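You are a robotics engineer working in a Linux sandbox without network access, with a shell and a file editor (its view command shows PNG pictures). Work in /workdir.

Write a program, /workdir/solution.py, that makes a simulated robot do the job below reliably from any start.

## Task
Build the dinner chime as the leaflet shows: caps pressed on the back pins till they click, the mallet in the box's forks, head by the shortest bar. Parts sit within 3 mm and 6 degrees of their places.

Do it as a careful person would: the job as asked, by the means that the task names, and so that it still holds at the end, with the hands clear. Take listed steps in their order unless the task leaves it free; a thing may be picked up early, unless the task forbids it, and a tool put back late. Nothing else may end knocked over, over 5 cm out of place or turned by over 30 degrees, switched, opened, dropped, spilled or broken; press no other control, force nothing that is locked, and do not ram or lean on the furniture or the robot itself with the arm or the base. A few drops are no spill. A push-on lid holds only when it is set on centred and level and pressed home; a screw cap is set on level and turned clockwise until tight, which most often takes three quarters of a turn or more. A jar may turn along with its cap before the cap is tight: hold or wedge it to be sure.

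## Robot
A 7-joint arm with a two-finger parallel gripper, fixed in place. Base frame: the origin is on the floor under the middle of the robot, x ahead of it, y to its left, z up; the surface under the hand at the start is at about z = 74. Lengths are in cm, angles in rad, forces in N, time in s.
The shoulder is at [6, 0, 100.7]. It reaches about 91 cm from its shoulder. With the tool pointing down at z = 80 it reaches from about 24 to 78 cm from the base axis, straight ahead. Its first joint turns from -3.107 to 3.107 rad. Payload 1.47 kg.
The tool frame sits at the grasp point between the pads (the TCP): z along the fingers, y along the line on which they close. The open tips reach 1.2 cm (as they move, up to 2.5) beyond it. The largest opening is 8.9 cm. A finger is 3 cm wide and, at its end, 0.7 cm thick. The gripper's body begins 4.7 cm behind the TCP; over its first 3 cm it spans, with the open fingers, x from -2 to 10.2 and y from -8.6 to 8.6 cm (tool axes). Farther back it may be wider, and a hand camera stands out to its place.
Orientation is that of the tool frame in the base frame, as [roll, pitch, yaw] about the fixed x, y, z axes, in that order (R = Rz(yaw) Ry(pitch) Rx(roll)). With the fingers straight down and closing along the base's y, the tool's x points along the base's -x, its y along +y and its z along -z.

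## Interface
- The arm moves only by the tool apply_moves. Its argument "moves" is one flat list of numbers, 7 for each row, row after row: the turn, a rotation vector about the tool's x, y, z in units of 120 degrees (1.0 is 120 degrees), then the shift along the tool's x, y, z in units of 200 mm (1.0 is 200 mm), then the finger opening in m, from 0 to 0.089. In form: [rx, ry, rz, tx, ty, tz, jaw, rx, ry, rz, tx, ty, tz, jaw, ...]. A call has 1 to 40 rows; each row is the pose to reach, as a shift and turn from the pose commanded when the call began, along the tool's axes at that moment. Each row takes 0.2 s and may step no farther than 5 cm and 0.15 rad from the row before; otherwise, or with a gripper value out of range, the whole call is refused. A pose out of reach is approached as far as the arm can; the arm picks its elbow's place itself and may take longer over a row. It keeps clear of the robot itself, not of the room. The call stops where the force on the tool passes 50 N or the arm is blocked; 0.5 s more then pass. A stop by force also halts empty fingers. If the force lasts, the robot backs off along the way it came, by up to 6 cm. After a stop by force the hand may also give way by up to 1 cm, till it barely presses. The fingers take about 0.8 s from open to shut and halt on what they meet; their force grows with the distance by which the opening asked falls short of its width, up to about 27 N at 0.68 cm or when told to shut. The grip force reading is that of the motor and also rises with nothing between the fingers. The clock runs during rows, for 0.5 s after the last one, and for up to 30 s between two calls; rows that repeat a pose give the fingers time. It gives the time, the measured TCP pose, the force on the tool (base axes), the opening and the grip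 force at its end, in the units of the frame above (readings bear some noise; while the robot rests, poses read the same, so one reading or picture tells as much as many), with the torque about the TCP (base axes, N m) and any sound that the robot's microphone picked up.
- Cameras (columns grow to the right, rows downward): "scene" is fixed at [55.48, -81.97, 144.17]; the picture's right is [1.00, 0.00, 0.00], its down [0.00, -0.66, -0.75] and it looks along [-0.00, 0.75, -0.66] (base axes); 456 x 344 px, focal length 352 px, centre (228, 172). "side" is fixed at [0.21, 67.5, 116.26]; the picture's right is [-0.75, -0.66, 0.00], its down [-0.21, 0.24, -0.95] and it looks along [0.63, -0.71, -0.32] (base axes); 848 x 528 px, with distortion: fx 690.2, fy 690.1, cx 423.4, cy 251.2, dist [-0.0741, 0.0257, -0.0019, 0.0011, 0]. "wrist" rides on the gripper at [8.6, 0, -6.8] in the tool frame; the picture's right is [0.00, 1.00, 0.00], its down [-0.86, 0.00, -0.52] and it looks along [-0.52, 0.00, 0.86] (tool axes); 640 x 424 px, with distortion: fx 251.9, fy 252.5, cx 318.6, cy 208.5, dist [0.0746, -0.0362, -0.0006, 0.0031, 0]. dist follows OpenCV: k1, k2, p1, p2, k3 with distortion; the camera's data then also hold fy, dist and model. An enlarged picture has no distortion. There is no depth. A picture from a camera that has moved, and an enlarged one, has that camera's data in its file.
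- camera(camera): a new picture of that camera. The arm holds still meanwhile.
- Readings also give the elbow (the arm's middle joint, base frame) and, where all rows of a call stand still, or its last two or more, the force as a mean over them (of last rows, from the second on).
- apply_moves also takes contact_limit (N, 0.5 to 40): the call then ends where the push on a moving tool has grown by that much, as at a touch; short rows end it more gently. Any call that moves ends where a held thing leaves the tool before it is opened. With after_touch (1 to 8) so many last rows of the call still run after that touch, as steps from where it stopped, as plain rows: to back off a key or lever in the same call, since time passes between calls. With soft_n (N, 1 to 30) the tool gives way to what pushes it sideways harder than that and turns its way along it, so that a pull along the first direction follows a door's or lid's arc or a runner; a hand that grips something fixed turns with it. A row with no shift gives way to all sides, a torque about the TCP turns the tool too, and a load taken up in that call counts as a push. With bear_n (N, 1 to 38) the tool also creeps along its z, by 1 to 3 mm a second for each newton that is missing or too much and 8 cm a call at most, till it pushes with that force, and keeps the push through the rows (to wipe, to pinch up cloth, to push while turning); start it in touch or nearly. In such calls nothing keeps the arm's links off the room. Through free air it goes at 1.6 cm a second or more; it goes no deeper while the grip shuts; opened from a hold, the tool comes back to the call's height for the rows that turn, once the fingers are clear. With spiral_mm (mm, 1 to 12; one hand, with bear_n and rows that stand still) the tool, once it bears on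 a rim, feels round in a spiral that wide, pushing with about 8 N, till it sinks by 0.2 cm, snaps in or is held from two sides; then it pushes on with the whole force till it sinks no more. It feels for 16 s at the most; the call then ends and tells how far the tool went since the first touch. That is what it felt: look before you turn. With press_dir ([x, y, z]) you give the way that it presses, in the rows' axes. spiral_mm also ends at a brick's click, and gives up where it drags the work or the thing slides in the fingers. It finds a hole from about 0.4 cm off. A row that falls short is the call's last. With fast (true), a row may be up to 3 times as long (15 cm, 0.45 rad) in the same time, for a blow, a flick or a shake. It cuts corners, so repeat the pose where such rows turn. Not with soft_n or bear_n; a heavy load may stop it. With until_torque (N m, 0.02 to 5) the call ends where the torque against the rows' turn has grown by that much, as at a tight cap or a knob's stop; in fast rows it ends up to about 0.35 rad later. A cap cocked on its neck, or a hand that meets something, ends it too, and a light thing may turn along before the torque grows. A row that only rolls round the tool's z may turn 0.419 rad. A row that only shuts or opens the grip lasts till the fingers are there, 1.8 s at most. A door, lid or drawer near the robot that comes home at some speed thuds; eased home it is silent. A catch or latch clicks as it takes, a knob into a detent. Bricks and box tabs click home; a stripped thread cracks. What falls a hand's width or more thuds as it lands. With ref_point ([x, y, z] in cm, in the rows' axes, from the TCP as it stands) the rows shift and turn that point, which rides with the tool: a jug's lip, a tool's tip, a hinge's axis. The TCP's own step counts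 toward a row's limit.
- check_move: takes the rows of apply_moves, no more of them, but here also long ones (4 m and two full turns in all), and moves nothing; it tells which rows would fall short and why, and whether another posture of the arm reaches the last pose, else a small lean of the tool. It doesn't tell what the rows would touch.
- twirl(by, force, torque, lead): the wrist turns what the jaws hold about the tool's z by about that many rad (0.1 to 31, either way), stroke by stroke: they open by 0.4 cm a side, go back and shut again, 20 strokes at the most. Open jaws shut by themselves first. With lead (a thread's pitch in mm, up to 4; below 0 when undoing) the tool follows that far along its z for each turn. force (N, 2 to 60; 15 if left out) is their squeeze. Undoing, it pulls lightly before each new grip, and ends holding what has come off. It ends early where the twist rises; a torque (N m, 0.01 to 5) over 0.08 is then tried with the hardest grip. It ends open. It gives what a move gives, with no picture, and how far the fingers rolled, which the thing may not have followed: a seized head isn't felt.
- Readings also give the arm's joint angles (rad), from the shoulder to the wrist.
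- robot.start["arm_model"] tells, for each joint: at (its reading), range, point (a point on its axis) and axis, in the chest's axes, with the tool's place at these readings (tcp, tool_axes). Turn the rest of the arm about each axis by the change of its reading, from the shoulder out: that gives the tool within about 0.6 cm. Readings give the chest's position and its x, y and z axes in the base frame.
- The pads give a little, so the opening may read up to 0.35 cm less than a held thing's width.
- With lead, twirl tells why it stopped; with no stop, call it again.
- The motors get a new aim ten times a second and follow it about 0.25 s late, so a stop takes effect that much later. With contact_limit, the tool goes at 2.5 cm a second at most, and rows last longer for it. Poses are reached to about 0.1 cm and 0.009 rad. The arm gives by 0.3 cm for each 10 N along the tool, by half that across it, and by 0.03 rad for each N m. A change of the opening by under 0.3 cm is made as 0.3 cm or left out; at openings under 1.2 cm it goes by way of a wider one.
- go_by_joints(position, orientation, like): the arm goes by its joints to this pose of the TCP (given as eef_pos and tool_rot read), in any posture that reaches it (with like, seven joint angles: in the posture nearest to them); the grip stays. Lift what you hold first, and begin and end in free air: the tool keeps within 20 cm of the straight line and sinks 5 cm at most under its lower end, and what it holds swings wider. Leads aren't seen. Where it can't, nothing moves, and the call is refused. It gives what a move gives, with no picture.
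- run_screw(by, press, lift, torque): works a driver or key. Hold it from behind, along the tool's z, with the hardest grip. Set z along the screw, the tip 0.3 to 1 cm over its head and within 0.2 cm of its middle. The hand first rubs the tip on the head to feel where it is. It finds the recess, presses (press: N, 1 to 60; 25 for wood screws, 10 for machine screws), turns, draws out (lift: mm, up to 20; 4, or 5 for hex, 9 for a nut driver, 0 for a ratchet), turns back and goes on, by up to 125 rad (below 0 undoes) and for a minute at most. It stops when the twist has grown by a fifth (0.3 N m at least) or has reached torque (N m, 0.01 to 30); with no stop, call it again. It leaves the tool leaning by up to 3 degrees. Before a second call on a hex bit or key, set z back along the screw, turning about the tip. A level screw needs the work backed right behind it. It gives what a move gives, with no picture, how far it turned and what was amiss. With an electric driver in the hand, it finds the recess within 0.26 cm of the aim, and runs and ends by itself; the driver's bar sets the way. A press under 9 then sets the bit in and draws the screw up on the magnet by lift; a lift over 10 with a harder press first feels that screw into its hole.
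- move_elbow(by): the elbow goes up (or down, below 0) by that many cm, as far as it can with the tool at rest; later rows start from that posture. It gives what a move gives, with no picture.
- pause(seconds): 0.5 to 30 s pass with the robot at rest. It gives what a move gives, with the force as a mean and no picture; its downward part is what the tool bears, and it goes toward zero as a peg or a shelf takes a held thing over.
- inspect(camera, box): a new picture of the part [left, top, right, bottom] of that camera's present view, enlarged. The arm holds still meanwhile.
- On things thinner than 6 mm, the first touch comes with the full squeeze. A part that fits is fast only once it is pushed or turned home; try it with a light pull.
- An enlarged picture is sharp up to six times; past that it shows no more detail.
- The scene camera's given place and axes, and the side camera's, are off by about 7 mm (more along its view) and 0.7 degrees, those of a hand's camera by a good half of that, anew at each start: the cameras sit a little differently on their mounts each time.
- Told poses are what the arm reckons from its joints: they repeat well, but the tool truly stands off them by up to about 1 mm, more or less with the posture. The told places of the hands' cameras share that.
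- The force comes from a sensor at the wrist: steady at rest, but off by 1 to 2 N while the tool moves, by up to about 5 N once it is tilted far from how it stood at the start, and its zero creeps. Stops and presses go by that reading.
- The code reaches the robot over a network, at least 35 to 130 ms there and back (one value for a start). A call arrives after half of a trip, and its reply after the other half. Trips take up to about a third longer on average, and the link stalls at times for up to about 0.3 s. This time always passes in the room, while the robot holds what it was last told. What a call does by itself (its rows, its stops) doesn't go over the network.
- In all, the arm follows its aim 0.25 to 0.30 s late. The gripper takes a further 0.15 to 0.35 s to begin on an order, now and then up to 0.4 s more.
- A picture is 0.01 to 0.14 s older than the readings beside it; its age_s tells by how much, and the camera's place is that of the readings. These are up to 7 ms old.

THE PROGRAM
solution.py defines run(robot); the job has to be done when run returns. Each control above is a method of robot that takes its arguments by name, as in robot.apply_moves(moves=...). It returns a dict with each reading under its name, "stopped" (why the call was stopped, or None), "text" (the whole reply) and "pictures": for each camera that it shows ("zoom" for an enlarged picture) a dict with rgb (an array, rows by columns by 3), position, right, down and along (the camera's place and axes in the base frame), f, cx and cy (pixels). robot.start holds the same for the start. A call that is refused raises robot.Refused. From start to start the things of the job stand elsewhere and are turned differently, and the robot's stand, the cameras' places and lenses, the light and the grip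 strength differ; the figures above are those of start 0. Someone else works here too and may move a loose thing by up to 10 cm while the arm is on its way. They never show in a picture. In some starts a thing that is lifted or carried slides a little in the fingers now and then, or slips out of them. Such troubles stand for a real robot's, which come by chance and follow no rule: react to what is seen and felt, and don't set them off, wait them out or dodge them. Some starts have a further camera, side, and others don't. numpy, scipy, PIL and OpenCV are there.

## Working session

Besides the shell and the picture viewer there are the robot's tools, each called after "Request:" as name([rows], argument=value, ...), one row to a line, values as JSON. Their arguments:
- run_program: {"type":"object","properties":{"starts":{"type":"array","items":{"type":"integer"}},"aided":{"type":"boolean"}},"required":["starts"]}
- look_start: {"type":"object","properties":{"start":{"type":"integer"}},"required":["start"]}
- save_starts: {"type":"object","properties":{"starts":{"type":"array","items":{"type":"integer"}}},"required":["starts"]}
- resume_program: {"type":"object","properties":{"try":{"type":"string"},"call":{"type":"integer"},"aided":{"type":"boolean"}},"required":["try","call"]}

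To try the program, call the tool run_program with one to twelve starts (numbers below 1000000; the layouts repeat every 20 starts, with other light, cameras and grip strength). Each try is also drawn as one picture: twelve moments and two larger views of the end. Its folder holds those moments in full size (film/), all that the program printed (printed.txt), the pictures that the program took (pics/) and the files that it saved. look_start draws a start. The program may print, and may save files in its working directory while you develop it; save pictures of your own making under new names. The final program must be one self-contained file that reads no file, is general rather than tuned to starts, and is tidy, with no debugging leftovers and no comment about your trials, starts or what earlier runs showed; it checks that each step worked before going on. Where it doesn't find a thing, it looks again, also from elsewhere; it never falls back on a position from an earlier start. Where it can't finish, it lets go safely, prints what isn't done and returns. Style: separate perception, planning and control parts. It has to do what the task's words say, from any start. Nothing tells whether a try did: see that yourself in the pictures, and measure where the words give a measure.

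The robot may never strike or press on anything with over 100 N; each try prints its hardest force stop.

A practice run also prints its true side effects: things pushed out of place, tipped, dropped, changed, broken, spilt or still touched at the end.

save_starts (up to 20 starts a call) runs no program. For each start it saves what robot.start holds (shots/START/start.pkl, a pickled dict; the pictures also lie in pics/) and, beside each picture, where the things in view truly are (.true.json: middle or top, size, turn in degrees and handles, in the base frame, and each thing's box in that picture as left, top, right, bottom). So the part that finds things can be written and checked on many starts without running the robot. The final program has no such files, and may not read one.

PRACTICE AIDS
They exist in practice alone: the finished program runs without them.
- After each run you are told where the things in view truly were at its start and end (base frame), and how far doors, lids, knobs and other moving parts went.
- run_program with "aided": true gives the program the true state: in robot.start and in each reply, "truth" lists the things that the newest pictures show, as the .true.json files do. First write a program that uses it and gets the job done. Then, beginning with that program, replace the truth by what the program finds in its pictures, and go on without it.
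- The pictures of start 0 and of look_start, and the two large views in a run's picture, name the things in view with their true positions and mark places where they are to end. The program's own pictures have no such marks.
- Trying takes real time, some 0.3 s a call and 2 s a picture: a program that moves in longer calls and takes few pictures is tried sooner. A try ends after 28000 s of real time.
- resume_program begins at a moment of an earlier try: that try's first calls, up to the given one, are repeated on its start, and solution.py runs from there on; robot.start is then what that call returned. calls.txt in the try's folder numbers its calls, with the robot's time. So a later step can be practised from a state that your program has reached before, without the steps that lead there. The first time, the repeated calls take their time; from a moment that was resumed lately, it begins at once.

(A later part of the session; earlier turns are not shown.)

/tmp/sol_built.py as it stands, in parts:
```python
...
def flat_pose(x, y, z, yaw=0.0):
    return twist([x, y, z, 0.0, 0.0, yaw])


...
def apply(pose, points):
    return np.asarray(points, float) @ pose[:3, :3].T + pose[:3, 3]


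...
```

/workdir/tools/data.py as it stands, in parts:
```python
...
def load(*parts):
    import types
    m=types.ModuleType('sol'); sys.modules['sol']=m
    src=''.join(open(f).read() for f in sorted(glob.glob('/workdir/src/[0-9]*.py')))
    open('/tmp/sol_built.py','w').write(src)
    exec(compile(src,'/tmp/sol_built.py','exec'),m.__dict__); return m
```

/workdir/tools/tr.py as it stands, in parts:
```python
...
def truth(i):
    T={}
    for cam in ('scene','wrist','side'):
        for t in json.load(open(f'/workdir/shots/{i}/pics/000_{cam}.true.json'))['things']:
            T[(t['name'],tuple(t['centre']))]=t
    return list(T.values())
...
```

```bash
cd /workdir; cat src/30_scene.py src/40_plan.py
```

```text
# ---------------------------------------------------------------------------------------------------------------------
# Perception: what is known of the table
# ---------------------------------------------------------------------------------------------------------------------

@dataclass(eq=False)
class Part:
    shape: Shape
    pose: np.ndarray
    quality: float = 0.0
    seen_in: View = None


@dataclass
class Scene:
    """The box, the parts still lying about, the steps done and the furniture of the kit."""
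    wanted: list
    table_z: float = TABLE_Z
    box: np.ndarray = None
    loose: list = field(default_factory=list)
    done: list = field(default_factory=list)
    stands: dict = field(default_factory=dict)

    @property
    def top_z(self):
        return self.table_z + BOX_HEIGHT

    def set_box(self, pose):
        self.box = flat_pose(*pose[:2, 3], self.top_z, yaw_of(pose))

    def lying(self, shape):
        return [part for part in self.loose if part.shape is shape]

    def needed(self, shape):
        return sum(step.shape is shape and step not in self.done for step in self.wanted)

    def missing(self):
        return [shape for shape in {step.shape: None for step in self.wanted} if len(self.lying(shape)) < self.needed(shape)]

    def box_screens(self):
        """Bodies on the box that may hide its edges and sound holes."""
        bodies = [apply(self.box, cuboid((1.3, 2.6, 2.8), (x, MALLET_SEAT[1], 1.4))) for x in FORK_XS]
        for step in self.done:
            bodies += envelope(step.shape, self.box @ step.seat)
        return bodies

    def update(self, view):
        """Take over what a view shows of the loose parts: where they lie now, and which are gone."""
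        for kind in {step.shape.kind for step in self.wanted if step not in self.done}:
            for shape, fit in find_parts(view, kind, self.table_z + LAID_OUT_AT[kind]):
                if self.needed(shape) and self._may_lie_at(shape, fit.pose, view):
                    self._note(Part(shape, fit.pose, fit.support * min(fit.seen, 0.8), view))
        box = [] if self.box is None else [apply(self.box, cuboid((28.0, 26.0, 8.0), (0, 0, -0.5)))]
        for part in [part for part in self.loose if part.seen_in is not view]:
            spine = apply(part.pose, np.linspace(-0.35, 0.35, 9)[:, None] * [part.shape.size[0], 0, 0])
            if part.shape.kind != "bar" and (view.share("table", spine, box) or 0) > 0.8:
                self.loose.remove(part)
        self._note_stands()

    def _may_lie_at(self, shape, pose, view):
        """Parts on the box and the drawings on the leaflet are not loose parts."""
        if self.box is not None:
            x, y, _ = np.abs(apply(inverse(self.box), pose[:3, 3]))
            body = apply(self.box, cuboid((BOX_SIZE[0] - 3, BOX_SIZE[1] - 3, 3.0), (0, 0, 1.5)))
            if x < BOX_SIZE[0] / 2 and y < BOX_SIZE[1] / 2 or behind_hull(view.eye, body, pose[None, :3, 3])[0]:
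                return False
        return shape is not CAP or (view.share("table", apply(pose, ring(2.2))) or 0) > 0.25

    def _note(self, new):
        known = sorted(self.lying(new.shape), key=lambda part: gap_xy(part.pose, new.pose))
        older = [part for part in known if part.seen_in is not new.seen_in]
        if known and gap_xy(known[0].pose, new.pose) < 1.5:
            self.loose.remove(known[0])
        elif len(known) >= self.needed(new.shape) and older and gap_xy(older[0].pose, new.pose) < 12 and self.needed(new.shape) == 1:
            self.loose.remove(older[0])
        self.loose.append(new)

    def _note_stands(self):
        """The rack lies under the bars and the holder under the mallet, as long as those have not been taken."""
        bars = [part.pose for part in self.loose if part.shape.kind == "bar"]
        if "rack" not in self.stands and len(bars) == len(BARS):
            centre = np.mean([pose[:2, 3] for pose in bars], axis=0)
            rack = flat_pose(*centre, self.table_z, yaw_of(bars[0]) + math.pi / 2)
            self.stands["rack"] = [(rack @ flat_pose(0, y, RACK_HEIGHT / 2), (23.0, 1.2, RACK_HEIGHT)) for y in (-4.0, 4.0)] \
                + [(rack @ flat_pose(x, 0, 0.3), (1.2, 9.2, 0.6)) for x in (-10.6, 10.6)]
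        for mallet in self.lying(MALLET):
            if abs(mallet.pose[2, 3] - self.table_z - LAID_OUT_AT["mallet"]) < 0.2:
                holder = flat_pose(*mallet.pose[:2, 3], self.table_z, yaw_of(mallet.pose))
                self.stands["holder"] = [(holder @ flat_pose(-0.3, 0, 0.25), (14.5, 3.6, 0.5))] \
                    + [(holder @ flat_pose(x, 0, 1.6), (1.0, 2.3, 3.2)) for x in (-6.52, 5.98)]

    def obstacles(self, but=None):
        """Everything that the hand has to keep off, as (pose, size) of cuboids."""
        things = [(self.box @ flat_pose(0, 0, -BOX_HEIGHT / 2), BOX_SIZE[:2] + (BOX_HEIGHT,))]
        things += [(self.box @ flat_pose(x, MALLET_SEAT[1], 1.35), (1.0, 2.3, 2.7)) for x in FORK_XS]
        things += [(self.box @ flat_pose(*pin_xy(column, back), PIN_HEIGHT / 2), (0.5, 0.5, PIN_HEIGHT))
                   for column in range(4) for back in (False, True)]
        things += [thing for stand in self.stands.values() for thing in stand]
        parts = [(step.shape, self.box @ step.seat) for step in self.done if step is not but]
        for shape, pose in parts + [(part.shape, part.pose) for part in self.loose if part is not but]:
            things.append((pose, shape.size))
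            if shape is MALLET:
                things.append((pose @ flat_pose(HEAD_X, 0, 0), (2 * HEAD_RADIUS,) * 3))
        return things


def envelope(shape, pose, margin=0.25):
    """Convex bodies that hold a part with some margin."""
    return [apply(pose, cuboid(np.ptp(piece.points, axis=0) + 2 * margin, (piece.points.max(axis=0) + piece.points.min(axis=0)) / 2))
            for piece in shape.pieces if piece.shade != "hole"]


# ---------------------------------------------------------------------------------------------------------------------
# Planning
# ---------------------------------------------------------------------------------------------------------------------

WRIST_BEHIND_TCP, WRIST_OFFSET, WRIST_RADIUS = 24.7, 7.6, 6.0
LONGEST_STRETCH = 64.2
WRIST_TURN_LIMIT = rad(168)
FINGER_HALF_WIDTH = 1.5
OUT_OF_THE_QUESTION = 1e3


@dataclass
class GraspStyle:
    """How a kind of part is taken, across its width."""
    tips_at: float          # height of the fingers' lowest edge, from the part's middle
    offsets: tuple          # along its length
    best_offset: float
    offset_scale: float
    leans: tuple            # degrees about the closing line; above 0 the camera rises
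    best_lean: float
    lean_scale: float
    rolls: tuple = (0,)     # degrees about the part's length


GRASP_STYLES = {
    "strip": GraspStyle(-0.35, tuple(np.linspace(-8, 8, 9)), 0.0, 5.0, (-15, -8, 0, 8, 15, 22, 30, 38, 45), 0.0, 24.0, (0, -4, 4, -8, 8)),
    "bar": GraspStyle(-0.55, (-1.2, -0.6, 0.0, 0.6, 1.2), 0.0, 1.0, (-15, -8, 0, 8, 15, 22, 30), 0.0, 18.0),
    "cap": GraspStyle(-0.45, (0.0,), 0.0, 1.0, (0, 8, 15, 22, 30, 36, 42, 48, 54), 12.0, 30.0),
    "mallet": GraspStyle(-1.2, (-3.6, -2.0, 0.0, 1.5, 3.0), 1.5, 5.0, (-15, -8, 0, 8, 15, 22, 30, 38, 45), 0.0, 28.0),
}


@dataclass
class Grasp:
    tool: np.ndarray        # where the TCP goes
    opening: float          # on the way there
    grip: np.ndarray        # the part's pose in the tool frame once it is held
    cost: float


def hand_pose(position, heading, lean=0.0, roll=0.0):
    """Fingers down with the camera toward the heading; then leaning that way, then rolled sideways."""
    return pose_of(Rotation.from_euler("xyz", [math.pi + roll, -lean, heading]).as_matrix(), position)


def hand_angles(pose):
    roll, pitch, heading = Rotation.from_matrix(pose[:3, :3]).as_euler("xyz")
    return heading, -pitch, wrap(roll - math.pi)


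def polar(azimuth, radius, z):
    return np.array([SHOULDER[0] + radius * math.cos(azimuth), SHOULDER[1] + radius * math.sin(azimuth), z])


def wrist_turn(pose):
    """The heading as counted from straight away from the robot; the last joint cannot take it through half a turn."""
    return wrap(yaw_of(pose) - azimuth_of(pose[:3, 3]))


def wrist_centre(pose):
    along = pose[:3, 2]
    joint = pose[:3, 3] - WRIST_BEHIND_TCP * along
    inward = SHOULDER - joint - ((SHOULDER - joint) @ along) * along
    return joint + WRIST_OFFSET * inward / max(np.linalg.norm(inward), 1e-6)


def stretch(pose):
    return float(np.linalg.norm(wrist_centre(pose) - SHOULDER))


def within_reach(pose, limit=LONGEST_STRETCH):
    """The pose, drawn toward the robot as far as it has to be."""
    inward = SHOULDER - polar(azimuth_of(pose[:3, 3]), 0.25, SHOULDER[2])
    while stretch(pose) > limit and radius_of(pose[:3, 3]) > 30:
        pose = shifted(pose, inward)
    return pose


def posture_cost(pose, rise):
    """How awkward the pose, and the way down to it from that much higher, is for the arm."""
    length, turn = max(stretch(pose), stretch(shifted(pose, UP * rise)) - 0.3), abs(wrist_turn(pose))
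    if length > LONGEST_STRETCH or turn > WRIST_TURN_LIMIT:
        return OUT_OF_THE_QUESTION
    return 0.12 * max(length - 60.0, 0) ** 2 + (max(turn - rad(100), 0) / rad(50)) ** 2


def hand_points(opening, tip):
    """Points on the fingers, and on the rest of the hand, in the tool frame."""
    fingers = [[x, side * (opening / 2 + share * thick), tip - height]
               for height, thick in ((0, 0.7), (0.5, 0.7), (1.0, 0.8), (1.6, 0.9), (2.3, 1.1), (3.0, 1.25), (3.7, 1.4), (4.5, 2.2), (5.5, 3.0), (6.5, 4.1))
               for x in np.linspace(-FINGER_HALF_WIDTH, FINGER_HALF_WIDTH, 7) for side in (-1, 1) for share in (0.0, 1.0)]
    camera = [[x, y, -4.7] for x in (6.0, 8.2, 10.4) for y in (-2.5, 0.0, 2.5)]
    body = np.vstack([ring(1.0, count=16) * [4.0, 5.5, 0] + UP * z for z in (-7.7, -11.0, -15.0, -19.0, -23.0)])
    return np.array(fingers), np.vstack([camera, body])


def distance_to(things, points):
    nearest = np.full(len(points), 99.0)
    for pose, size in things:
        out = np.abs((points - pose[:3, 3]) @ pose[:3, :3]) - np.array(size) / 2
        nearest = np.minimum(nearest, np.linalg.norm(np.maximum(out, 0), axis=1) + np.minimum(out.max(axis=1), 0))
    return nearest


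def crowding_cost(tool, opening, things, table_z):
    """How near the hand comes to anything. The finger tips may come close over what lies right under them."""
    fingers, rest = (apply(tool, points) for points in hand_points(opening, tip_length(opening)))
    lowest = fingers[:, 2].min()
    beside = [(pose, size) for pose, size in things if apply(pose, cuboid(size))[:, 2].max() > lowest - 0.08]
    gaps = [distance_to(beside, fingers).min() + 0.1 if beside else 9.0,
            min(distance_to(things, rest).min(), rest[:, 2].min() - table_z) - 0.6,
            distance_to(things, wrist_centre(tool)[None])[0] - WRIST_RADIUS - 0.6]
    if min(gaps) < -0.15 or lowest < table_z:
        return OUT_OF_THE_QUESTION
    return 12.0 * max(0.6 - min(gaps), 0) ** 2


def hand_on_part(width, tips_at, offset, lean, roll=0.0, opening=0.0):
    """The tool's pose in a part's frame. A leaning finger takes the part near its lower corner."""
    tool = hand_pose(np.zeros(3), 0.0, lean)
    corner = np.array([-math.copysign(FINGER_HALF_WIDTH, lean), 0.0, tip_length(width)])
    anchor = corner * [np.interp(abs(lean), np.radians([0, 10, 45]), [0.0, 0.4, 0.95]), 1, 1]
    lift = abs(math.sin(roll)) * (opening / 2 + 0.7)
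    return shifted(tool, [offset - apply(tool, anchor)[0], 0.0, tips_at + lift - apply(tool, corner)[2]])


def likenesses(shape):
    """The turns about its upright axis that leave a part as it was."""
    count = {"cap": 24, "mallet": 1}.get(shape.kind, 2)
    return [flat_pose(0, 0, 0, 2 * math.pi * k / count) for k in range(count)]


def release_opening(shape):
    return shape.size[1] + 1.0


def plan_seating(scene, step, grip, turn_now=None):
    """The best of the part's like seats for this grip, in the box's frame, and its cost."""
    things = scene.obstacles(but=step)
    options = []
    for likeness in likenesses(step.shape):
        tool = scene.box @ step.seat @ likeness @ inverse(grip)
        travel = 0.0 if turn_now is None else 0.1 * abs(wrist_turn(tool) - turn_now)
        options.append((posture_cost(tool, 6.0) + travel, tool, step.seat @ likeness))
    best = (None, OUT_OF_THE_QUESTION)
    for cost, tool, seat in sorted(options, key=lambda option: option[0]):
        if cost >= best[1]:
            break
        cost += crowding_cost(tool, release_opening(step.shape), things, scene.table_z)
        if cost < best[1]:
            best = (seat, cost)
    return best


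def plan_grasp(scene, part, step, near=None):
    """The best way to take a part such that it can also be seated; `near` is a hand pose to stay close to."""
    style, width = GRASP_STYLES[part.shape.kind], part.shape.size[1]
    turns = likenesses(part.shape) if part.shape is CAP else [np.eye(4), flat_pose(0, 0, 0, math.pi)]
    options = []
    for index, turn in enumerate(turns):
        sign = 1.0 if part.shape is CAP else turn[0, 0]
        for offset in style.offsets:
            for lean in style.leans:
                for roll in style.rolls:
                    for play, tightness in ((1.3, 0.0), (0.7, 0.6)):
                        held = hand_on_part(width, style.tips_at, sign * offset, rad(lean), rad(roll), width + play)
                        tool = part.pose @ turn @ twist([0, 0, 0, rad(roll), 0, 0]) @ held
                        cost = posture_cost(tool, 5.0) + tightness + (roll / 5.0) ** 2 \
                            + ((offset - style.best_offset) / style.offset_scale) ** 2 + ((lean - style.best_lean) / style.lean_scale) ** 2
                        if near is not None:
                            cost += 0.1 * abs(wrist_turn(tool) - wrist_turn(near))
                        grip = inverse(turn @ held) if part.shape is MALLET else inverse(held)
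                        options.append((Grasp(tool, width + play, grip, cost), (index if part.shape is MALLET else 0, sign * offset, lean)))
    things = scene.obstacles(but=part)
    seating, best = {}, None
    for grasp, key in sorted(options, key=lambda option: option[0].cost):
        if grasp.cost >= (best.cost if best else OUT_OF_THE_QUESTION):
            break
        grasp.cost += crowding_cost(grasp.tool, grasp.opening, things, scene.table_z)
        if step is not None and grasp.cost < OUT_OF_THE_QUESTION:
            if key not in seating:
                seating[key] = plan_seating(scene, step, grasp.grip)[1]
            grasp.cost += seating[key]
        if grasp.cost < (best.cost if best else OUT_OF_THE_QUESTION):
            best = grasp
    return best


def plan_path(start, turn_now, goal, step_cm, step_rad):
    """Poses from start to goal that swing round the shoulder and keep the last joint off its limit."""
    def numbers(pose, turn):
        _, lean, roll = hand_angles(pose)
        return np.array([azimuth_of(pose[:3, 3]), radius_of(pose[:3, 3]), pose[2, 3], turn, lean, roll])

    first, last = numbers(start, turn_now), numbers(goal, wrist_turn(goal))
    limit = max(LONGEST_STRETCH - 1.0, stretch(start), stretch(goal)) + 0.01
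    change = np.abs(last - first)
    extent = max((change[0] * max(first[1], last[1]) + change[1] + change[2]) / step_cm, (change[0] + change[3:].sum()) / step_rad)
    path = [start]
    for share in np.linspace(0, 1, 6 * math.ceil(extent) + 2)[1:]:
        azimuth, radius, z, turn, lean, roll = first + (last - first) * share
        path.append(within_reach(hand_pose(polar(azimuth, radius, z), azimuth + turn, lean, roll), limit))
    rows = [start]
    for before, pose in zip(path, path[1:]):
        if np.linalg.norm(pose[:3, 3] - rows[-1][:3, 3]) > step_cm or np.linalg.norm(turn_between(rows[-1], pose)) > step_rad:
            rows.append(before)
    return rows[1:] + [goal]


def camera_pose(target, distance, heading, lean):
    """The hand's pose from which its camera sees the target a little above the middle of the picture."""
    tool = hand_pose(np.zeros(3), heading, lean)
    sight = tool[:3, :3] @ np.array([-0.33, 0.0, 0.94])
    return within_reach(shifted(tool, target - distance * sight - apply(tool, (8.6, 0.0, -6.8))), LONGEST_STRETCH - 1.5)
```

```bash
cd /workdir; cat src/50_arm.py; cat solution.py; cat tools/data.py tools/draw.py tools/tr.py tools/tile.py; cat /tmp/pl.py /tmp/det.py
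```

```text
# ---------------------------------------------------------------------------------------------------------------------
# Control
# ---------------------------------------------------------------------------------------------------------------------

class Setback(Exception):
    """A try at a step went wrong in a way that a fresh look and another try may mend."""


class Dropped(Setback):
    """The held part has left the fingers."""


class Unfinished(Exception):
    """The job cannot be finished."""


class Arm:
    """Moves in the base frame, on top of the robot's rows."""

    def __init__(self, robot):
        self.robot = robot
        self.jaw = robot.start["opening"]
        self.holding = None
        self.clicks = 0
        self._note(robot.start)

    def _note(self, reply):
        self.reply = reply
        self.pose = pose_of(Rotation.from_euler("xyz", reply["tool_rot"]).as_matrix(), reply["eef_pos"])
        self.opening = reply["opening"]

    @property
    def z(self):
        return self.pose[2, 3]

    @property
    def turn(self):
        """The wrist's turn, unwrapped to the side that the last joint is really on."""
        turn = wrist_turn(self.pose)
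        return turn + 2 * math.pi * round((-self.reply["joint angles"][6] - turn) / (2 * math.pi))

    def _send(self, poses, **options):
        """Run one row for each pose. Returns why the call was stopped, if it was."""
        moves = []
        for pose in poses:
            step = inverse(self.pose) @ pose
            moves += [*turn_between(np.eye(4), step) / rad(120), *step[:3, 3] / 20.0, min(self.jaw, 8.9) / 100]
        self._note(self.robot.apply_moves(moves=[float(value) for value in moves], **options))
        self.clicks += "click" in self.reply["text"].lower()
        if self.holding is not None and self.opening < self.holding.size[1] - 0.6:
            self.holding = None
            raise Dropped("it slipped out of the fingers")
        return self.reply["stopped"]

    def travel(self, goal, opening=None):
        """Through free air to the goal, where the arm comes to rest."""
        if opening is not None:
            self.jaw = opening
        step_cm, step_rad = (4.5, 0.135) if self.holding is None else (3.0, 0.11)
        for _ in range(12):
            rows = plan_path(self.pose, self.turn, goal, step_cm, step_rad)
            last = len(rows) <= 20
            stopped = self._send(rows + [goal] * 2 if last else rows[:18])
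            if stopped and "force" in stopped:
                raise Setback("the hand met something on its way")
            if last and np.linalg.norm(self.pose[:3, 3] - goal[:3, 3]) < 0.5 and np.linalg.norm(turn_between(self.pose, goal)) < 0.03:
                return
            if last and not stopped:
                break
        raise Setback("the arm did not reach a pose")

    def slide(self, goal, speed, limit=None, rest=0):
        """Straight to the goal at a speed in cm/s. With a force limit, tells whether a touch ended the move."""
        step = inverse(self.pose) @ goal
        six = np.concatenate([step[:3, 3], turn_between(np.eye(4), step)])
        count = max(math.ceil(np.linalg.norm(six[:3]) / (0.2 * speed)), math.ceil(np.linalg.norm(six[3:]) / 0.08), 1)
        count = min(count, 40 - rest)
        rows = [self.pose @ twist(six * k / count) for k in range(1, count + 1)] + [goal] * rest
        stopped = self._send(rows, **({} if limit is None else {"contact_limit": limit}))
        return bool(stopped) and "force" in stopped

    def lower(self, depth, speed, limit):
        return self.slide(shifted(self.pose, -UP * depth), speed, limit)

    def rise_to(self, z, speed=12.0, rest=0):
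        if z > self.z + 0.1:
            self.slide(within_reach(shifted(self.pose, UP * (z - self.z)), max(LONGEST_STRETCH + 0.3, stretch(self.pose))), speed, rest=rest)

    def set_jaw(self, opening):
        self.jaw, self.holding = opening, None
        self._send([self.pose])

    def close_on(self, shape):
        """Shut the fingers; tells whether something as wide as this part is between them."""
        self.set_jaw(0.0)
        if -0.5 < self.opening - shape.size[1] < 0.4:
            self.holding = shape
        return self.holding is not None


class Eye:
    """The hand camera. Its told pose is finer than the tool's reading, so each picture also sharpens the arm's pose."""

    def __init__(self, robot, arm):
        self.robot, self.arm = robot, arm
        self.mount = Mount()
        self._on_tool = []

    def look(self):
        return self._view(self.robot.camera(camera="wrist")["pictures"]["wrist"])

    def zoom(self, view, point, times):
        """An enlarged picture round a point; `view` is a plain one from the same place."""
        height, width = view.rgb.shape[:2]
        half = np.array([width, height]) / (2 * times)
        centre = np.clip(view.project(point[None])[0][0], half, np.array([width, height]) - half)
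        box = [int(round(value)) for value in (*(centre - half), *(centre + half))]
        return self._view(self.robot.inspect(camera="wrist", box=box)["pictures"]["zoom"])

    def _view(self, picture):
        told = told_pose(picture)
        if len(self._on_tool) < 8:
            self._on_tool.append(inverse(self.arm.pose) @ told)
        on_tool = np.array(self._on_tool)
        mean = pose_of(Rotation.from_matrix(on_tool[:, :3, :3]).mean().as_matrix(), on_tool[:, :3, 3].mean(axis=0))
        self.arm.pose = told @ inverse(mean)
        return View(picture, self.arm.pose, self.arm.opening, self.mount)

import numpy as np, pickle, time, math
from scipy.spatial.transform import Rotation as Ro
SH=np.array([6.,0,100.7])
def wrap(a): return (a+np.pi)%(2*np.pi)-np.pi
def hand_rot(phi,lean=0.):
    c,s,ct,st=np.cos(phi),np.sin(phi),np.cos(lean),np.sin(lean)
    return np.array([[ct*c,s,st*c],[ct*s,-c,st*s],[st,0,-ct]])
class Arm:
    def __init__(s,robot):
        s.robot=robot; s.jaw=0.089; s.log=[]; s.take(robot.start)
    def take(s,r):
        s.r=r; s.p=np.array(r['eef_pos']); s.R=Ro.from_euler('xyz',r['tool_rot']).as_matrix(); return r
    def state(s):
        y=s.R[:,1]; phi=math.atan2(y[0],-y[1]); h=np.array([np.cos(phi),np.sin(phi),0])
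        return phi, math.atan2(s.R[:,2]@h,-s.R[2,2])
    def rows(s,poses,**kw):
        m=[]
        for p,R in poses:
            m+=list(Ro.from_matrix(s.R.T@R).as_rotvec()/np.radians(120))+list(s.R.T@(p-s.p)/20)+[s.jaw]
        return s.take(s.robot.apply_moves(moves=[float(x) for x in m],**kw))
    def go(s,p,phi,lean=0.,step=4.):
        p=np.array(p,float); phi0,l0=s.state()
        def cyl(q): d=q-SH; return np.array([math.atan2(d[1],d[0]),math.hypot(d[0],d[1]),q[2]])
        a,b=cyl(s.p),cyl(p)
        rel0=wrap(phi0-a[0]); j7=s.r['joint angles'][6]
        rel0+=2*np.pi*round((-j7-rel0)/(2*np.pi))
        rel1=wrap(phi-b[0])
        n=int(max((np.linalg.norm(p-s.p)*1.15)/step,(abs(rel1-rel0+b[0]-a[0])+abs(lean-l0))/0.13))+1
        P=[]
        for k in range(1,n+1):
            t=k/n; c=a+(b-a)*t
            P.append((np.array([SH[0]+c[1]*np.cos(c[0]),c[1]*np.sin(c[0]),c[2]]),hand_rot(c[0]+rel0+(rel1-rel0)*t,l0+(lean-l0)*t)))
        for i in range(0,n,18): r=s.rows(P[i:i+18])
        print('go',p.round(2),round(np.degrees(phi)),round(np.degrees(lean)),'err',(s.p-p).round(2),np.degrees(Ro.from_matrix(s.R.T@P[-1][1]).as_rotvec()).round(2),r['joint angles'],r['stopped'],r['time_s'])
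        return r
    def line(s,d,step=0.5,**kw):
        d=np.array(d,float); n=min(40,int(np.linalg.norm(d)/step)+1)
        return s.rows([(s.p+d*k/n,s.R) for k in range(1,n+1)],**kw)
    def grip(s,w):
        s.jaw=w/100; return s.rows([(s.p,s.R)])
    def pic(s,box=None,cam='wrist',tag=''):
        r=s.robot.inspect(camera=cam,box=[int(v) for v in box]) if box is not None else s.robot.camera(camera=cam)
        p=dict(r['pictures']['zoom' if box is not None else cam]); p['tcp']=s.p.copy(); p['R']=s.R.copy(); p['opening']=s.r['opening']; p['tag']=tag; p['box']=box; p['truth']=r.get('truth')
        s.log.append(p); return p
    def zoom_at(s,q,zoom=4,tag=''):
        Rc=s.R@s.camR; pc=s.p+s.R@s.camp
        v=Rc.T@(np.array(q)-pc); u=318.6+251.9*v[0]/v[2]; w=208.5+252.5*v[1]/v[2]
        hw,hh=320/zoom,212/zoom
        u=np.clip(u,hw,640-hw); w=np.clip(w,hh,424-hh)
        return s.pic([u-hw,w-hh,u+hw,w+hh],tag=tag)
    def setcam(s):
        c=s.robot.start['pictures']['wrist']; s.camR=s.R.T@np.array([c['right'],c['down'],c['along']]).T; s.camp=s.R.T@(c['position']-s.p)
    def save(s): pickle.dump(s.log,open('log.pkl','wb'))
D=np.radians
def run(robot):
    a=Arm(robot); a.setcam(); t0=time.time()
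    import io,contextlib
    T={}
    def note(p):
        for t in (p['truth'] or []): T[(t['name'],round(t['centre'][0]/3),round(t['centre'][1]/3))]=t
    def polar(az,r,z): return [6+r*np.cos(D(az)),r*np.sin(D(az)),z]
    az0=np.degrees(np.arctan2(a.p[1],a.p[0]-6))
    with contextlib.redirect_stdout(io.StringIO()):
        for az in ((-60,-20,20) if az0<-20 else (20,-20,-60)):
            a.go(polar(az,52,112),D(az),D(31)); note(a.pic(tag='survey'))
        get=lambda n:[t for t in T.values() if t['name']==n]
        B=np.array(get('sound box')[0]['centre']); B[2]=78; az=np.degrees(np.arctan2(B[1],B[0]-6))
        for rel,lean,dist in ((-80,10,26),(0,22,27),(80,0,26)):
            R=hand_rot(D(az+rel),D(lean)); Rc=R@a.camR
            d=Rc@np.array([0,-0.2,1.]); d/=np.linalg.norm(d)
            a.go(B-d*dist-R@a.camp,D(az+rel),D(lean)); a.pic(tag='box')
        for name,w,off in (('longest chime bar',4.2,90),('cushion strip',2.8,0),('pin cap',3,None),('mallet',3,0)):
            t=min(get(name),key=lambda t:np.hypot(t['centre'][0]-6,t['centre'][1])); c=np.array(t['centre']); az=np.arctan2(c[1],c[0]-6)
            phi=az if off is None else D(t['yaw']+off)
            if np.cos(phi-az)<0: phi+=np.pi
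            lean=D(np.clip((np.hypot(c[0]-6,c[1])-66)*2.5,0,45))
            a.jaw=w/100
            a.go(np.array([c[0],c[1],86])-hand_rot(phi,lean)[:,2]*2.2,phi,lean); a.pic(tag=name)
    print([(t['centre'],t['size'],t['yaw'],t['tilt']) for t in get('leaflet')],a.camp.round(2),a.camR[:,2].round(3),round(time.time()-t0))
    a.save()
import pickle,glob,re,numpy as np,sys
sys.path.insert(0,'/workdir/tools')
from tr import truth
def sets(pat='runs/00[67]*/log.pkl'):
    for f in sorted(glob.glob('/workdir/'+pat)):
        s=int(re.search(r'start(\d+)',f).group(1))
        yield s,pickle.load(open(f,'rb')),truth(s%20)
def load(*parts):
    import types
    m=types.ModuleType('sol'); sys.modules['sol']=m
    src=''.join(open(f).read() for f in sorted(glob.glob('/workdir/src/[0-9]*.py')))
    open('/tmp/sol_built.py','w').write(src)
    exec(compile(src,'/tmp/sol_built.py','exec'),m.__dict__); return m
import cv2,numpy as np
def draw(S,view,items,scale=2,screens=False,crop=None):
    im=cv2.resize(view.rgb.astype(np.uint8),None,fx=scale,fy=scale,interpolation=cv2.INTER_CUBIC)
    def dot(px,c,r=1):
        for u,v in (px+0.5)*scale-0.5:
            if abs(u)<9999 and abs(v)<9999: cv2.circle(im,(int(round(u*8)),int(round(v*8))),r*6,c,-1,cv2.LINE_AA,3)
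    for shape,pose in items:
        eye=S.apply(S.inverse(pose),view.eye)
        for pc in shape.pieces:
            p,_=S.outline_points(pc,eye)
            if len(p): P=S.apply(pose,p); dot(view.project(P[view.sees(P)])[0],(255,0,255))
    if screens:
        for h in view.screens:
            p,_=S.outline_points(S.Piece(h,'',0.1),view.eye); dot(view.project(p)[0],(0,255,255))
    if crop: im=im[crop[1]*scale:crop[3]*scale,crop[0]*scale:crop[2]*scale]
    return im
def tile(ims,cols,f='/workdir/viz/a.png'):
    h,w=ims[0].shape[:2]; ims=[cv2.resize(i,(w,h)) for i in ims]
    while len(ims)%cols: ims.append(np.zeros_like(ims[0]))
    cv2.imwrite(f,np.vstack([np.hstack(ims[i:i+cols]) for i in range(0,len(ims),cols)])[:,:,::-1])
import json,math,sys
def truth(i):
    T={}
    for cam in ('scene','wrist','side'):
        for t in json.load(open(f'/workdir/shots/{i}/pics/000_{cam}.true.json'))['things']:
            T[(t['name'],tuple(t['centre']))]=t
    return list(T.values())
if __name__=='__main__':
  for i in range(20):
    T=truth(i)
    def f(t): return '(%.0f,%.0f|%.0f r%.0f)'%(t['centre'][0],t['centre'][1],t['yaw'],math.hypot(t['centre'][0]-6,t['centre'][1]))
    g=lambda n:' '.join(f(t) for t in T if t['name']==n)
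    print(i,'box',g('sound box'),'str',g('cushion strip'),'bar',g('long chime bar'),'mal',g('mallet'),'capR',sorted(round(math.hypot(t['centre'][0]-6,t['centre'][1])) for t in T if t['name']=='pin cap'), {t['foot_top_z'][0] for t in T if t['name']=='sound box'})
  print({(t['name'],tuple(t['size'])) for i in range(20) for t in truth(i)})
import sys,cv2,numpy as np
# tile.py out cols scale files...
out,cols,sc=sys.argv[1],int(sys.argv[2]),float(sys.argv[3])
ims=[cv2.imread(f) for f in sys.argv[4:]]
h,w=int(ims[0].shape[0]*sc),int(ims[0].shape[1]*sc)
ims=[cv2.resize(i,(w,h),interpolation=cv2.INTER_AREA) for i in ims]
for i,f in zip(ims,sys.argv[4:]): cv2.putText(i,f.split('/')[-1][:-4],(3,14),0,0.45,(0,255,255),1)
while len(ims)%cols: ims.append(np.zeros_like(ims[0]))
cv2.imwrite(out,np.vstack([np.hstack(ims[i:i+cols]) for i in range(0,len(ims),cols)]))
import sys; sys.path.insert(0,'/workdir/tools')
from data import *
import time
S=load()
names={'cushion strip':S.STRIP,'pin cap':S.CAP,'mallet':S.MALLET,'longest chime bar':S.BARS[0],'long chime bar':S.BARS[1],'short chime bar':S.BARS[2],'shortest chime bar':S.BARS[3]}
for s in range(20):
    T=truth(s); sc=S.Scene(S.leaflet_steps()); t0=time.time()
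    t=[t for t in T if t['name']=='sound box'][0]; sc.set_box(S.flat_pose(*t['centre'][:2],78.3,np.radians(t['yaw'])))
    for t in T:
        sh=names.get(t['name'])
        if sh: sc.loose.append(S.Part(sh,S.flat_pose(*t['centre'][:2],74+S.LAID_OUT_AT[sh.kind],np.radians(t['yaw']+(90 if sh.kind=='bar' else 0)))))
    sc._note_stands(); o=[]
    for st in sc.wanted:
        G=[(S.plan_grasp(sc,p,st),p) for p in sc.lying(st.shape)]; G=[g for g in G if g[0]]
        if not G: o.append(st.shape.kind+':NONE'); continue
        g,p=min(G,key=lambda g:g[0].cost); h,l,r=np.degrees(S.hand_angles(g.tool))
        if g.cost>1.5: o.append('%s c%.1f l%.0f r%.0f t%.0f x%.1f w%.1f s%.1f'%(st.shape.kind,g.cost,l,r,np.degrees(S.wrist_turn(g.tool)),g.grip[0,3],g.opening,S.stretch(g.tool)))
        sc.loose.remove(p); sc.done.append(st)
    print(s,'%.0fs'%(time.time()-t0),' | '.join(o))
import sys; sys.path.insert(0,'/workdir/tools')
from data import *; from draw import *
import time
S=load(); np.set_printoptions(precision=2,suppress=True,linewidth=170)
names={'cushion strip':S.STRIP,'pin cap':S.CAP,'mallet':S.MALLET,'longest chime bar':S.BARS[0],'long chime bar':S.BARS[1],'short chime bar':S.BARS[2],'shortest chime bar':S.BARS[3]}
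for s,L,T in sets():
    m=S.Mount(); V=[S.View(p,S.pose_of(p['R'],p['tcp']),p['opening'],m) for p in L]
    t=[t for t in T if t['name']=='sound box'][0]; g=S.flat_pose(*t['centre'][:2],78.3,np.radians(t['yaw']))
    W=[v for v,p in zip(V,L) if p['tag']=='box' or p['tag']=='survey' and np.linalg.norm(v.eye[:2]-g[:2,3])<25]
    f=S.fit_shape(S.BOX,g,W,freedom=(2,2,.05,.002,.002,.2),reaches=(1.5,1,.8,.5,.3,.15,.1),mount=m)
    sc=S.Scene(S.leaflet_steps()); sc.set_box(f.pose); out=[]; t0=time.time()
    for i,v in enumerate(V):
        sc.update(v)
        for p in sc.loose:
            if p.seen_in is v:
                d=min(np.linalg.norm(p.pose[:2,3]-t['centre'][:2]) for t in T if names.get(t['name']) is p.shape)
                if d>0.5: out.append('v%d %s off %.1f q%.2f'%(i,p.shape.kind,d,p.quality))
        if i==2: out.append('n=%d'%len(sc.loose))
        if i>=6: out.append(str(sum(p.seen_in is v and p.shape is names[L[i]['tag']] for p in sc.loose)))
    print(s,len(sc.loose),out,'%.1fs'%(time.time()-t0))
```

View /workdir/start0/pics/000_scene.png

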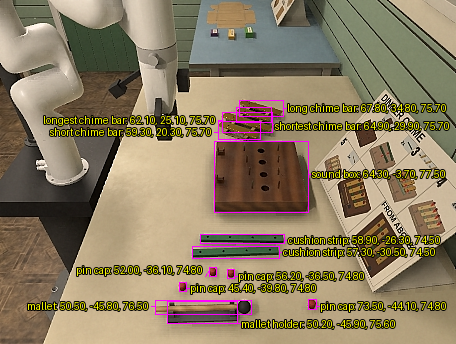

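```bash
cd /workdir; python tools/tr.py; python - <<'E'
import sys; sys.path.insert(0,'tools')
from tr import truth
for t in truth(14): print(t)
E
ls runs/005_start0 runs/005_start0/pics; cat runs/005_start0/printed.txt | head -60; nproc
```

```text
0 box (64,-4|-90 r58) str (59,-26|-1 r59) (57,-30|2 r60) bar (68,35|-120 r71) mal (50,-46|1 r64) capR [56, 58, 62, 81] {74.0}
1 box (66,-5|-85 r60) str (40,-21|-28 r40) (68,-26|-15 r67) bar (69,36|-84 r72) mal (69,-45|-27 r78) capR [45, 56, 61, 79] {74.0}
2 box (52,-40|-144 r61) str (42,-72|-135 r80) (33,-58|-47 r64) bar (80,-13|-141 r75) mal (28,-67|-55 r70) capR [38, 43, 68, 72] {74.0}
3 box (65,-7|17 r59) str (37,-19|-110 r37) (56,-32|5 r59) bar (56,33|-101 r60) mal (59,-45|-7 r69) capR [57, 58, 65, 71] {74.0}
4 box (53,-47|-138 r66) str (34,-64|130 r70) (25,-32|-118 r37) bar (72,-10|-142 r67) mal (26,-80|-84 r82) capR [55, 58, 63, 85] {74.0}
5 box (67,-9|3 r62) str (40,-21|111 r40) (75,-27|0 r74) bar (55,29|-104 r57) mal (54,-44|7 r65) capR [60, 62, 66, 79] {74.0}
6 box (62,-9|-88 r56) str (62,-25|0 r61) (51,-30|-7 r55) bar (61,28|-123 r61) mal (68,-48|-16 r78) capR [64, 65, 72, 80] {74.0}
7 box (66,7|-176 r61) str (44,5|78 r38) (62,-10|1 r57) bar (62,47|-109 r73) mal (53,-28|21 r54) capR [51, 64, 66, 71] {74.0}
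8 box (52,-45|-118 r65) str (42,-67|-43 r76) (20,-36|120 r38) bar (71,-8|-115 r65) mal (22,-64|-38 r66) capR [57, 59, 68, 71] {74.0}
9 box (64,3|-88 r58) str (43,-0|-107 r37) (58,-17|178 r55) bar (54,41|-85 r64) mal (56,-36|-29 r62) capR [45, 63, 68, 82] {74.0}
10 box (65,-5|-89 r59) str (66,-24|7 r64) (43,-17|-94 r41) bar (67,33|-61 r70) mal (68,-46|4 r77) capR [61, 62, 64, 74] {74.0}
11 box (60,-6|-169 r54) str (61,-25|-5 r60) (70,-32|-2 r71) bar (51,33|-78 r56) mal (51,-45|3 r63) capR [48, 59, 65, 80] {74.0}
12 box (62,-11|-106 r57) str (61,-31|177 r63) (72,-54|179 r85) bar (66,30|-121 r67) mal (62,-46|4 r72) capR [46, 59, 70, 81] {74.0}
13 box (68,-6|-84 r62) str (58,-27|-6 r58) (59,-32|178 r62) bar (60,33|-83 r63) mal (60,-42|-2 r69) capR [51, 60, 79, 86] {74.0}
14 box (54,-46|-136 r67) str (37,-30|-123 r43) (28,-53|-17 r58) bar (75,-13|-124 r70) mal (17,-70|-30 r71) capR [64, 68, 70, 80] {74.0}
15 box (61,-11|-90 r56) str (58,-29|1 r59) (42,-47|-93 r59) bar (57,24|-69 r56) mal (66,-54|17 r81) capR [60, 66, 68, 72] {74.0}
16 box (58,-5|-88 r53) str (59,-24|-180 r58) (57,-29|-5 r59) bar (66,35|-71 r69) mal (60,-46|10 r71) capR [56, 57, 68, 76] {74.0}
17 box (66,-4|94 r60) str (61,-21|3 r59) (66,-26|7 r65) bar (54,34|-123 r58) mal (61,-42|-33 r69) capR [56, 67, 70, 79] {74.0}
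18 box (61,-5|-90 r55) str (59,-24|-179 r59) (56,-29|-1 r58) bar (51,34|-97 r56) mal (60,-43|-16 r70) capR [42, 58, 72, 81] {74.0}
19 box (51,-43|-137 r62) str (37,-61|136 r68) (32,-63|-42 r68) bar (75,-15|-159 r71) mal (28,-75|-40 r78) capR [58, 65, 74, 79] {74.0}
{('bar rest', (23.0, 9.2, 1.4)), ('mallet holder', (14.5, 3.6, 3.2)), ('shortest chime bar', (3.2, 13.0, 0.6)), ('pin cap', (1.6, 1.6, 1.6)), ('sound box', (27.0, 25.0, 7.1)), ('long chime bar', (3.2, 17.0, 0.6)), ('short chime bar', (3.2, 15.0, 0.6)), ('longest chime bar', (3.2, 19.0, 0.6)), ('mallet', (19.7, 2.7, 2.7)), ('cushion strip', (21.0, 1.8, 1.0))}
{'name': 'sound box', 'centre': [54.2, -46.0, 77.5], 'size': [27.0, 25.0, 7.1], 'yaw': -136.0, 'tilt': 0, 'foot_top_z': [74.0, 81.1], 'box': [226, 234, 417, 331]}
{'name': 'cushion strip', 'centre': [37.2, -29.9, 74.5], 'size': [21.0, 1.8, 1.0], 'yaw': -123.0, 'tilt': 0, 'foot_top_z': [74.0, 75.0], 'box': [460, 266, 507, 323]}
{'name': 'cushion strip', 'centre': [28.1, -53.1, 74.5], 'size': [21.0, 1.8, 1.0], 'yaw': -17.0, 'tilt': 0, 'foot_top_z': [74.0, 75.0], 'box': [417, 234, 472, 250]}
{'name': 'longest chime bar', 'centre': [68.9, -22.0, 75.7], 'size': [3.2, 19.0, 0.6], 'yaw': -124.0, 'tilt': 0, 'foot_top_z': [75.4, 76.0], 'box': [264, 358, 432, 390]}
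{'name': 'long chime bar', 'centre': [75.1, -12.6, 75.7], 'size': [3.2, 17.0, 0.6], 'yaw': -124.0, 'tilt': 0, 'foot_top_z': [75.4, 76.0], 'box': [266, 411, 443, 453]}
{'name': 'short chime bar', 'centre': [65.8, -26.6, 75.7], 'size': [3.2, 15.0, 0.6], 'yaw': -124.0, 'tilt': 0, 'foot_top_z': [75.4, 76.0], 'box': [285, 338, 409, 364]}
{'name': 'shortest chime bar', 'centre': [72.0, -17.3, 75.7], 'size': [3.2, 13.0, 0.6], 'yaw': -124.0, 'tilt': 0, 'foot_top_z': [75.4, 76.0], 'box': [290, 385, 415, 416]}
{'name': 'mallet', 'centre': [17.2, -70.3, 76.5], 'size': [19.7, 2.7, 2.7], 'yaw': -30.0, 'tilt': 0, 'foot_top_z': [75.2, 77.9], 'box': [363, 204, 449, 216]}
{'name': 'pin cap', 'centre': [24.2, -61.5, 74.8], 'size': [1.6, 1.6, 1.6], 'yaw': -124.0, 'tilt': 0, 'foot_top_z': [74.0, 75.6], 'box': [405, 226, 414, 235]}
{'name': 'pin cap', 'centre': [37.7, -62.8, 74.8], 'size': [1.6, 1.6, 1.6], 'yaw': -163.0, 'tilt': 0, 'foot_top_z': [74.0, 75.6]}
{'name': 'pin cap', 'centre': [26.8, -65.0, 74.8], 'size': [1.6, 1.6, 1.6], 'yaw': -105.0, 'tilt': 0, 'foot_top_z': [74.0, 75.6], 'box': [385, 224, 393, 233]}
{'name': 'pin cap', 'centre': [40.9, -71.7, 74.8], 'size': [1.6, 1.6, 1.6], 'yaw': -103.0, 'tilt': 0, 'foot_top_z': [74.0, 75.6], 'box': [311, 231, 319, 240]}
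runs/005_start0:
calls.txt
film
film.png
log.pkl
pics
printed.txt
solution.py

runs/005_start0/pics:
000_scene.json
000_scene.png
000_side.json
000_side.png
000_wrist.json
000_wrist.png
006_wrist.json
006_wrist.png
007_zoom.json
007_zoom.png
008_zoom.json
008_zoom.png
017_wrist.json
017_wrist.png
023_wrist.json
023_wrist.png
029_wrist.json
029_wrist.png
035_wrist.json
035_wrist.png
041_wrist.json
041_wrist.png
047_wrist.json
047_wrist.png
go [ 60. -20. 103.] 150 -10 err [-0.07 -0.05 -0.02] [-0.31  0.03  0.06] [-0.705, 0.211, 0.405, 1.665, -0.138, 1.117, -2.883] None 11.0
go [ 70. -24.  98.] 155 -20 err [-0.02  0.06  0.07] [ 0.31 -0.12 -0.18] [-0.641, 0.504, 0.374, 1.471, -0.269, 0.862, -2.902] None 13.2
go [ 60. -20. 103.] 150 -10 err [ 0.04 -0.03 -0.1 ] [-0.07  0.26  0.11] [-0.7, 0.208, 0.398, 1.672, -0.131, 1.103, -2.887] None 14.7
go [ 50. -10. 100.] 0 0 err [ 0.02 -0.04  0.04] [ 0.21  0.   -0.11] [-0.501, -0.084, 0.271, 2.033, 0.019, 1.187, -0.237] None 21.1
go [ 40. -10.  80.] 0 0 err [-0.02 -0.02  0.03] [ 0.21  0.   -0.  ] [-0.501, -0.054, 0.22, 2.66, 0.017, 0.534, -0.297] None 23.0
go [ 40. -10.  78.] 0 0 err [ 0.08  0.05 -0.03] [-0.32  0.11  0.11] [-0.503, 0.019, 0.215, 2.662, 0.002, 0.464, -0.29] None 23.8
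8.9 8.88 [40.03, -10.01, 75.25] [0.4, -0.2, 0.3] stopped in row 29: the force on the tool changed by as much as was asked; the commanded pose now lies on the row's line, as far along as the tool got
[40.04, -10.01, 75.25] [0.6, -0.3, 0.0]
go [ 40. -10.  78.] 0 0 err [-0.05  0.05 -0.04] [ 0.21  0.   -0.  ] [-0.496, 0.014, 0.211, 2.67, -0.016, 0.456, -0.272] None 32.9
6 6.0 [40.01, -9.97, 76.13] [0.2, -0.6, 0.9] stopped in row 22: the force on the tool changed by as much as was asked; the commanded pose now lies on the row's line, as far along as the tool got
[40.01, -9.97, 76.13] [0.2, -0.5, 0.7]
go [ 40. -10.  78.] 0 0 err [-0.01  0.01 -0.04] [-0.32 -0.11  0.11] [-0.496, 0.016, 0.208, 2.667, 0.003, 0.459, -0.293] None 41.0
4.2 4.19 [40.0, -10.0, 76.4] [0.1, -0.4, 0.5] stopped in row 18: the force on the tool changed by as much as was asked; the commanded pose now lies on the row's line, as far along as the tool got
[40.01, -9.99, 76.4] [0.0, -0.3, 0.3]
go [ 40. -10.  78.] 0 0 err [-0.09  0.02  0.  ] [ 0.21  0.   -0.  ] [-0.489, 0.012, 0.202, 2.67, -0.012, 0.457, -0.274] None 48.4
3 3.01 [39.98, -10.01, 76.5] [0.2, -0.5, 0.2] stopped in row 17: the force on the tool changed by as much as was asked; the commanded pose now lies on the row's line, as far along as the tool got
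[39.96, -10.01, 76.5] [0.0, -0.5, -0.1]
go [ 40. -10.  78.] 0 0 err [ 0.    0.04 -0.03] [ 0.21  0.   -0.  ] [-0.487, 0.014, 0.201, 2.669, -0.014, 0.457, -0.272] None 55.5
1.8 1.79 [39.99, -9.99, 76.54] [0.3, -0.6, 0.1] stopped in row 16: the force on the tool changed by as much as was asked; the commanded pose now lies on the row's line, as far along as the tool got
[39.99, -9.99, 76.54] [0.1, -0.6, -0.1]
go [ 40. -10.  78.] 0 0 err [ 0.05  0.01 -0.01] [ 0.03 -0.06  0.11] [-0.485, 0.016, 0.197, 2.667, -0.003, 0.457, -0.284] None 62.4
0 0.0 [39.99, -10.01, 76.44] [0.5, -0.4, 0.2] stopped in row 17: the force on the tool changed by as much as was asked; the commanded pose now lies on the row's line, as far along as the tool got
[39.99, -10.01, 76.44] [0.5, -0.3, 0.1]
go [ 40. -10.  85.] 0 0 err [0.02 0.05 0.  ] [ 0.09  0.11 -0.4 ] [-0.468, -0.194, 0.187, 2.618, 0.052, 0.717, -0.318] None 70.1
time_s: 68.9
eef_pos: [39.99, -10.01, 76.44]
tool_rot: [3.141, -0.001, 0.002]
wrist_force: [0.5, -0.3, 0.1]
mean force: [0.49, -0.35, -0.01]
ft_torque: [0.04, 0.08, 0.0]
opening: 0.0
grasp_force: 21.5
joint angles: [-0.483, 0.07, 0.19, 2.67, -0.031, 0.401, -0.267]
elbow: [12.8, -2.5, 129.59]
chest position: [0.02, 0.0, 100.7]
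chest axes: [[1.0, 0.0, 0.0], [0.0, 1.0, 0.0], [0.0, 0.0, 1.0]]
86.63012433052063
2
```

```bash
cd /workdir; cat > /tmp/lay.py <<'E'
import sys; sys.path.insert(0,'/workdir/tools')
from data import *
import cv2
S=load()
ims=[]
for s in [int(a) for a in sys.argv[1:]]:
    T=truth(s); im=np.full((700,500,3),255,np.uint8)
    f=lambda p:(int((p[0]+0)*4.6+10),int(260-p[1]*4.6))
    for r in (60,70,80,86): cv2.circle(im,f((6,0)),int(r*4.6),(220,220,220),1)
    for t in T:
        P=S.apply(S.flat_pose(*t['centre'],np.radians(t['yaw'])),np.array([[-1,-1,0],[1,-1,0],[1,1,0],[-1,1,0]])*np.array(t['size'])/2)
        cv2.polylines(im,[np.array([f(p) for p in P])],True,(0,0,0),1,cv2.LINE_AA)
        if t['name']=='mallet': cv2.circle(im,f(S.apply(S.flat_pose(*t['centre'],np.radians(t['yaw'])),[8.5,0,0])),6,(255,0,0),1)
        if t['name']=='sound box':
            cv2.circle(im,f(S.apply(S.flat_pose(*t['centre'],np.radians(t['yaw'])),[8.5,-10.9,0])),6,(255,0,0),1)
    cv2.putText(im,str(s),(10,20),0,0.7,(0,0,255),2); ims.append(im)
cv2.imwrite('viz/a.png',np.hstack(ims))
E
python /tmp/lay.py 2 14 15; python /tmp/pl.py
```

```text
0 1s 
1 1s 
2 1s strip:NONE | bar c1.6 l22 r0 t-41 x-0.8 w4.5 s61.0
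3 1s 
4 2s strip c2.9 l22 r0 t16 x-0.8 w3.1 s54.5 | cap c2.0 l48 r0 t-0 x-1.1 w2.9 s62.1 | mallet c1.8 l30 r0 t-8 x1.2 w2.3 s61.1
5 1s 
6 1s 
7 1s 
8 1s 
9 1s 
10 1s 
11 1s 
12 1s strip c4.9 l38 r0 t41 x3.6 w3.1 s62.8
13 1s cap c2.3 l48 r0 t5 x-1.1 w2.9 s62.8
14 7s strip:NONE
15 1s mallet:NONE
16 1s 
17 1s mallet c2.3 l-0 r0 t5 x0.0 w2.3 s61.5
18 1s 
19 1s 
```

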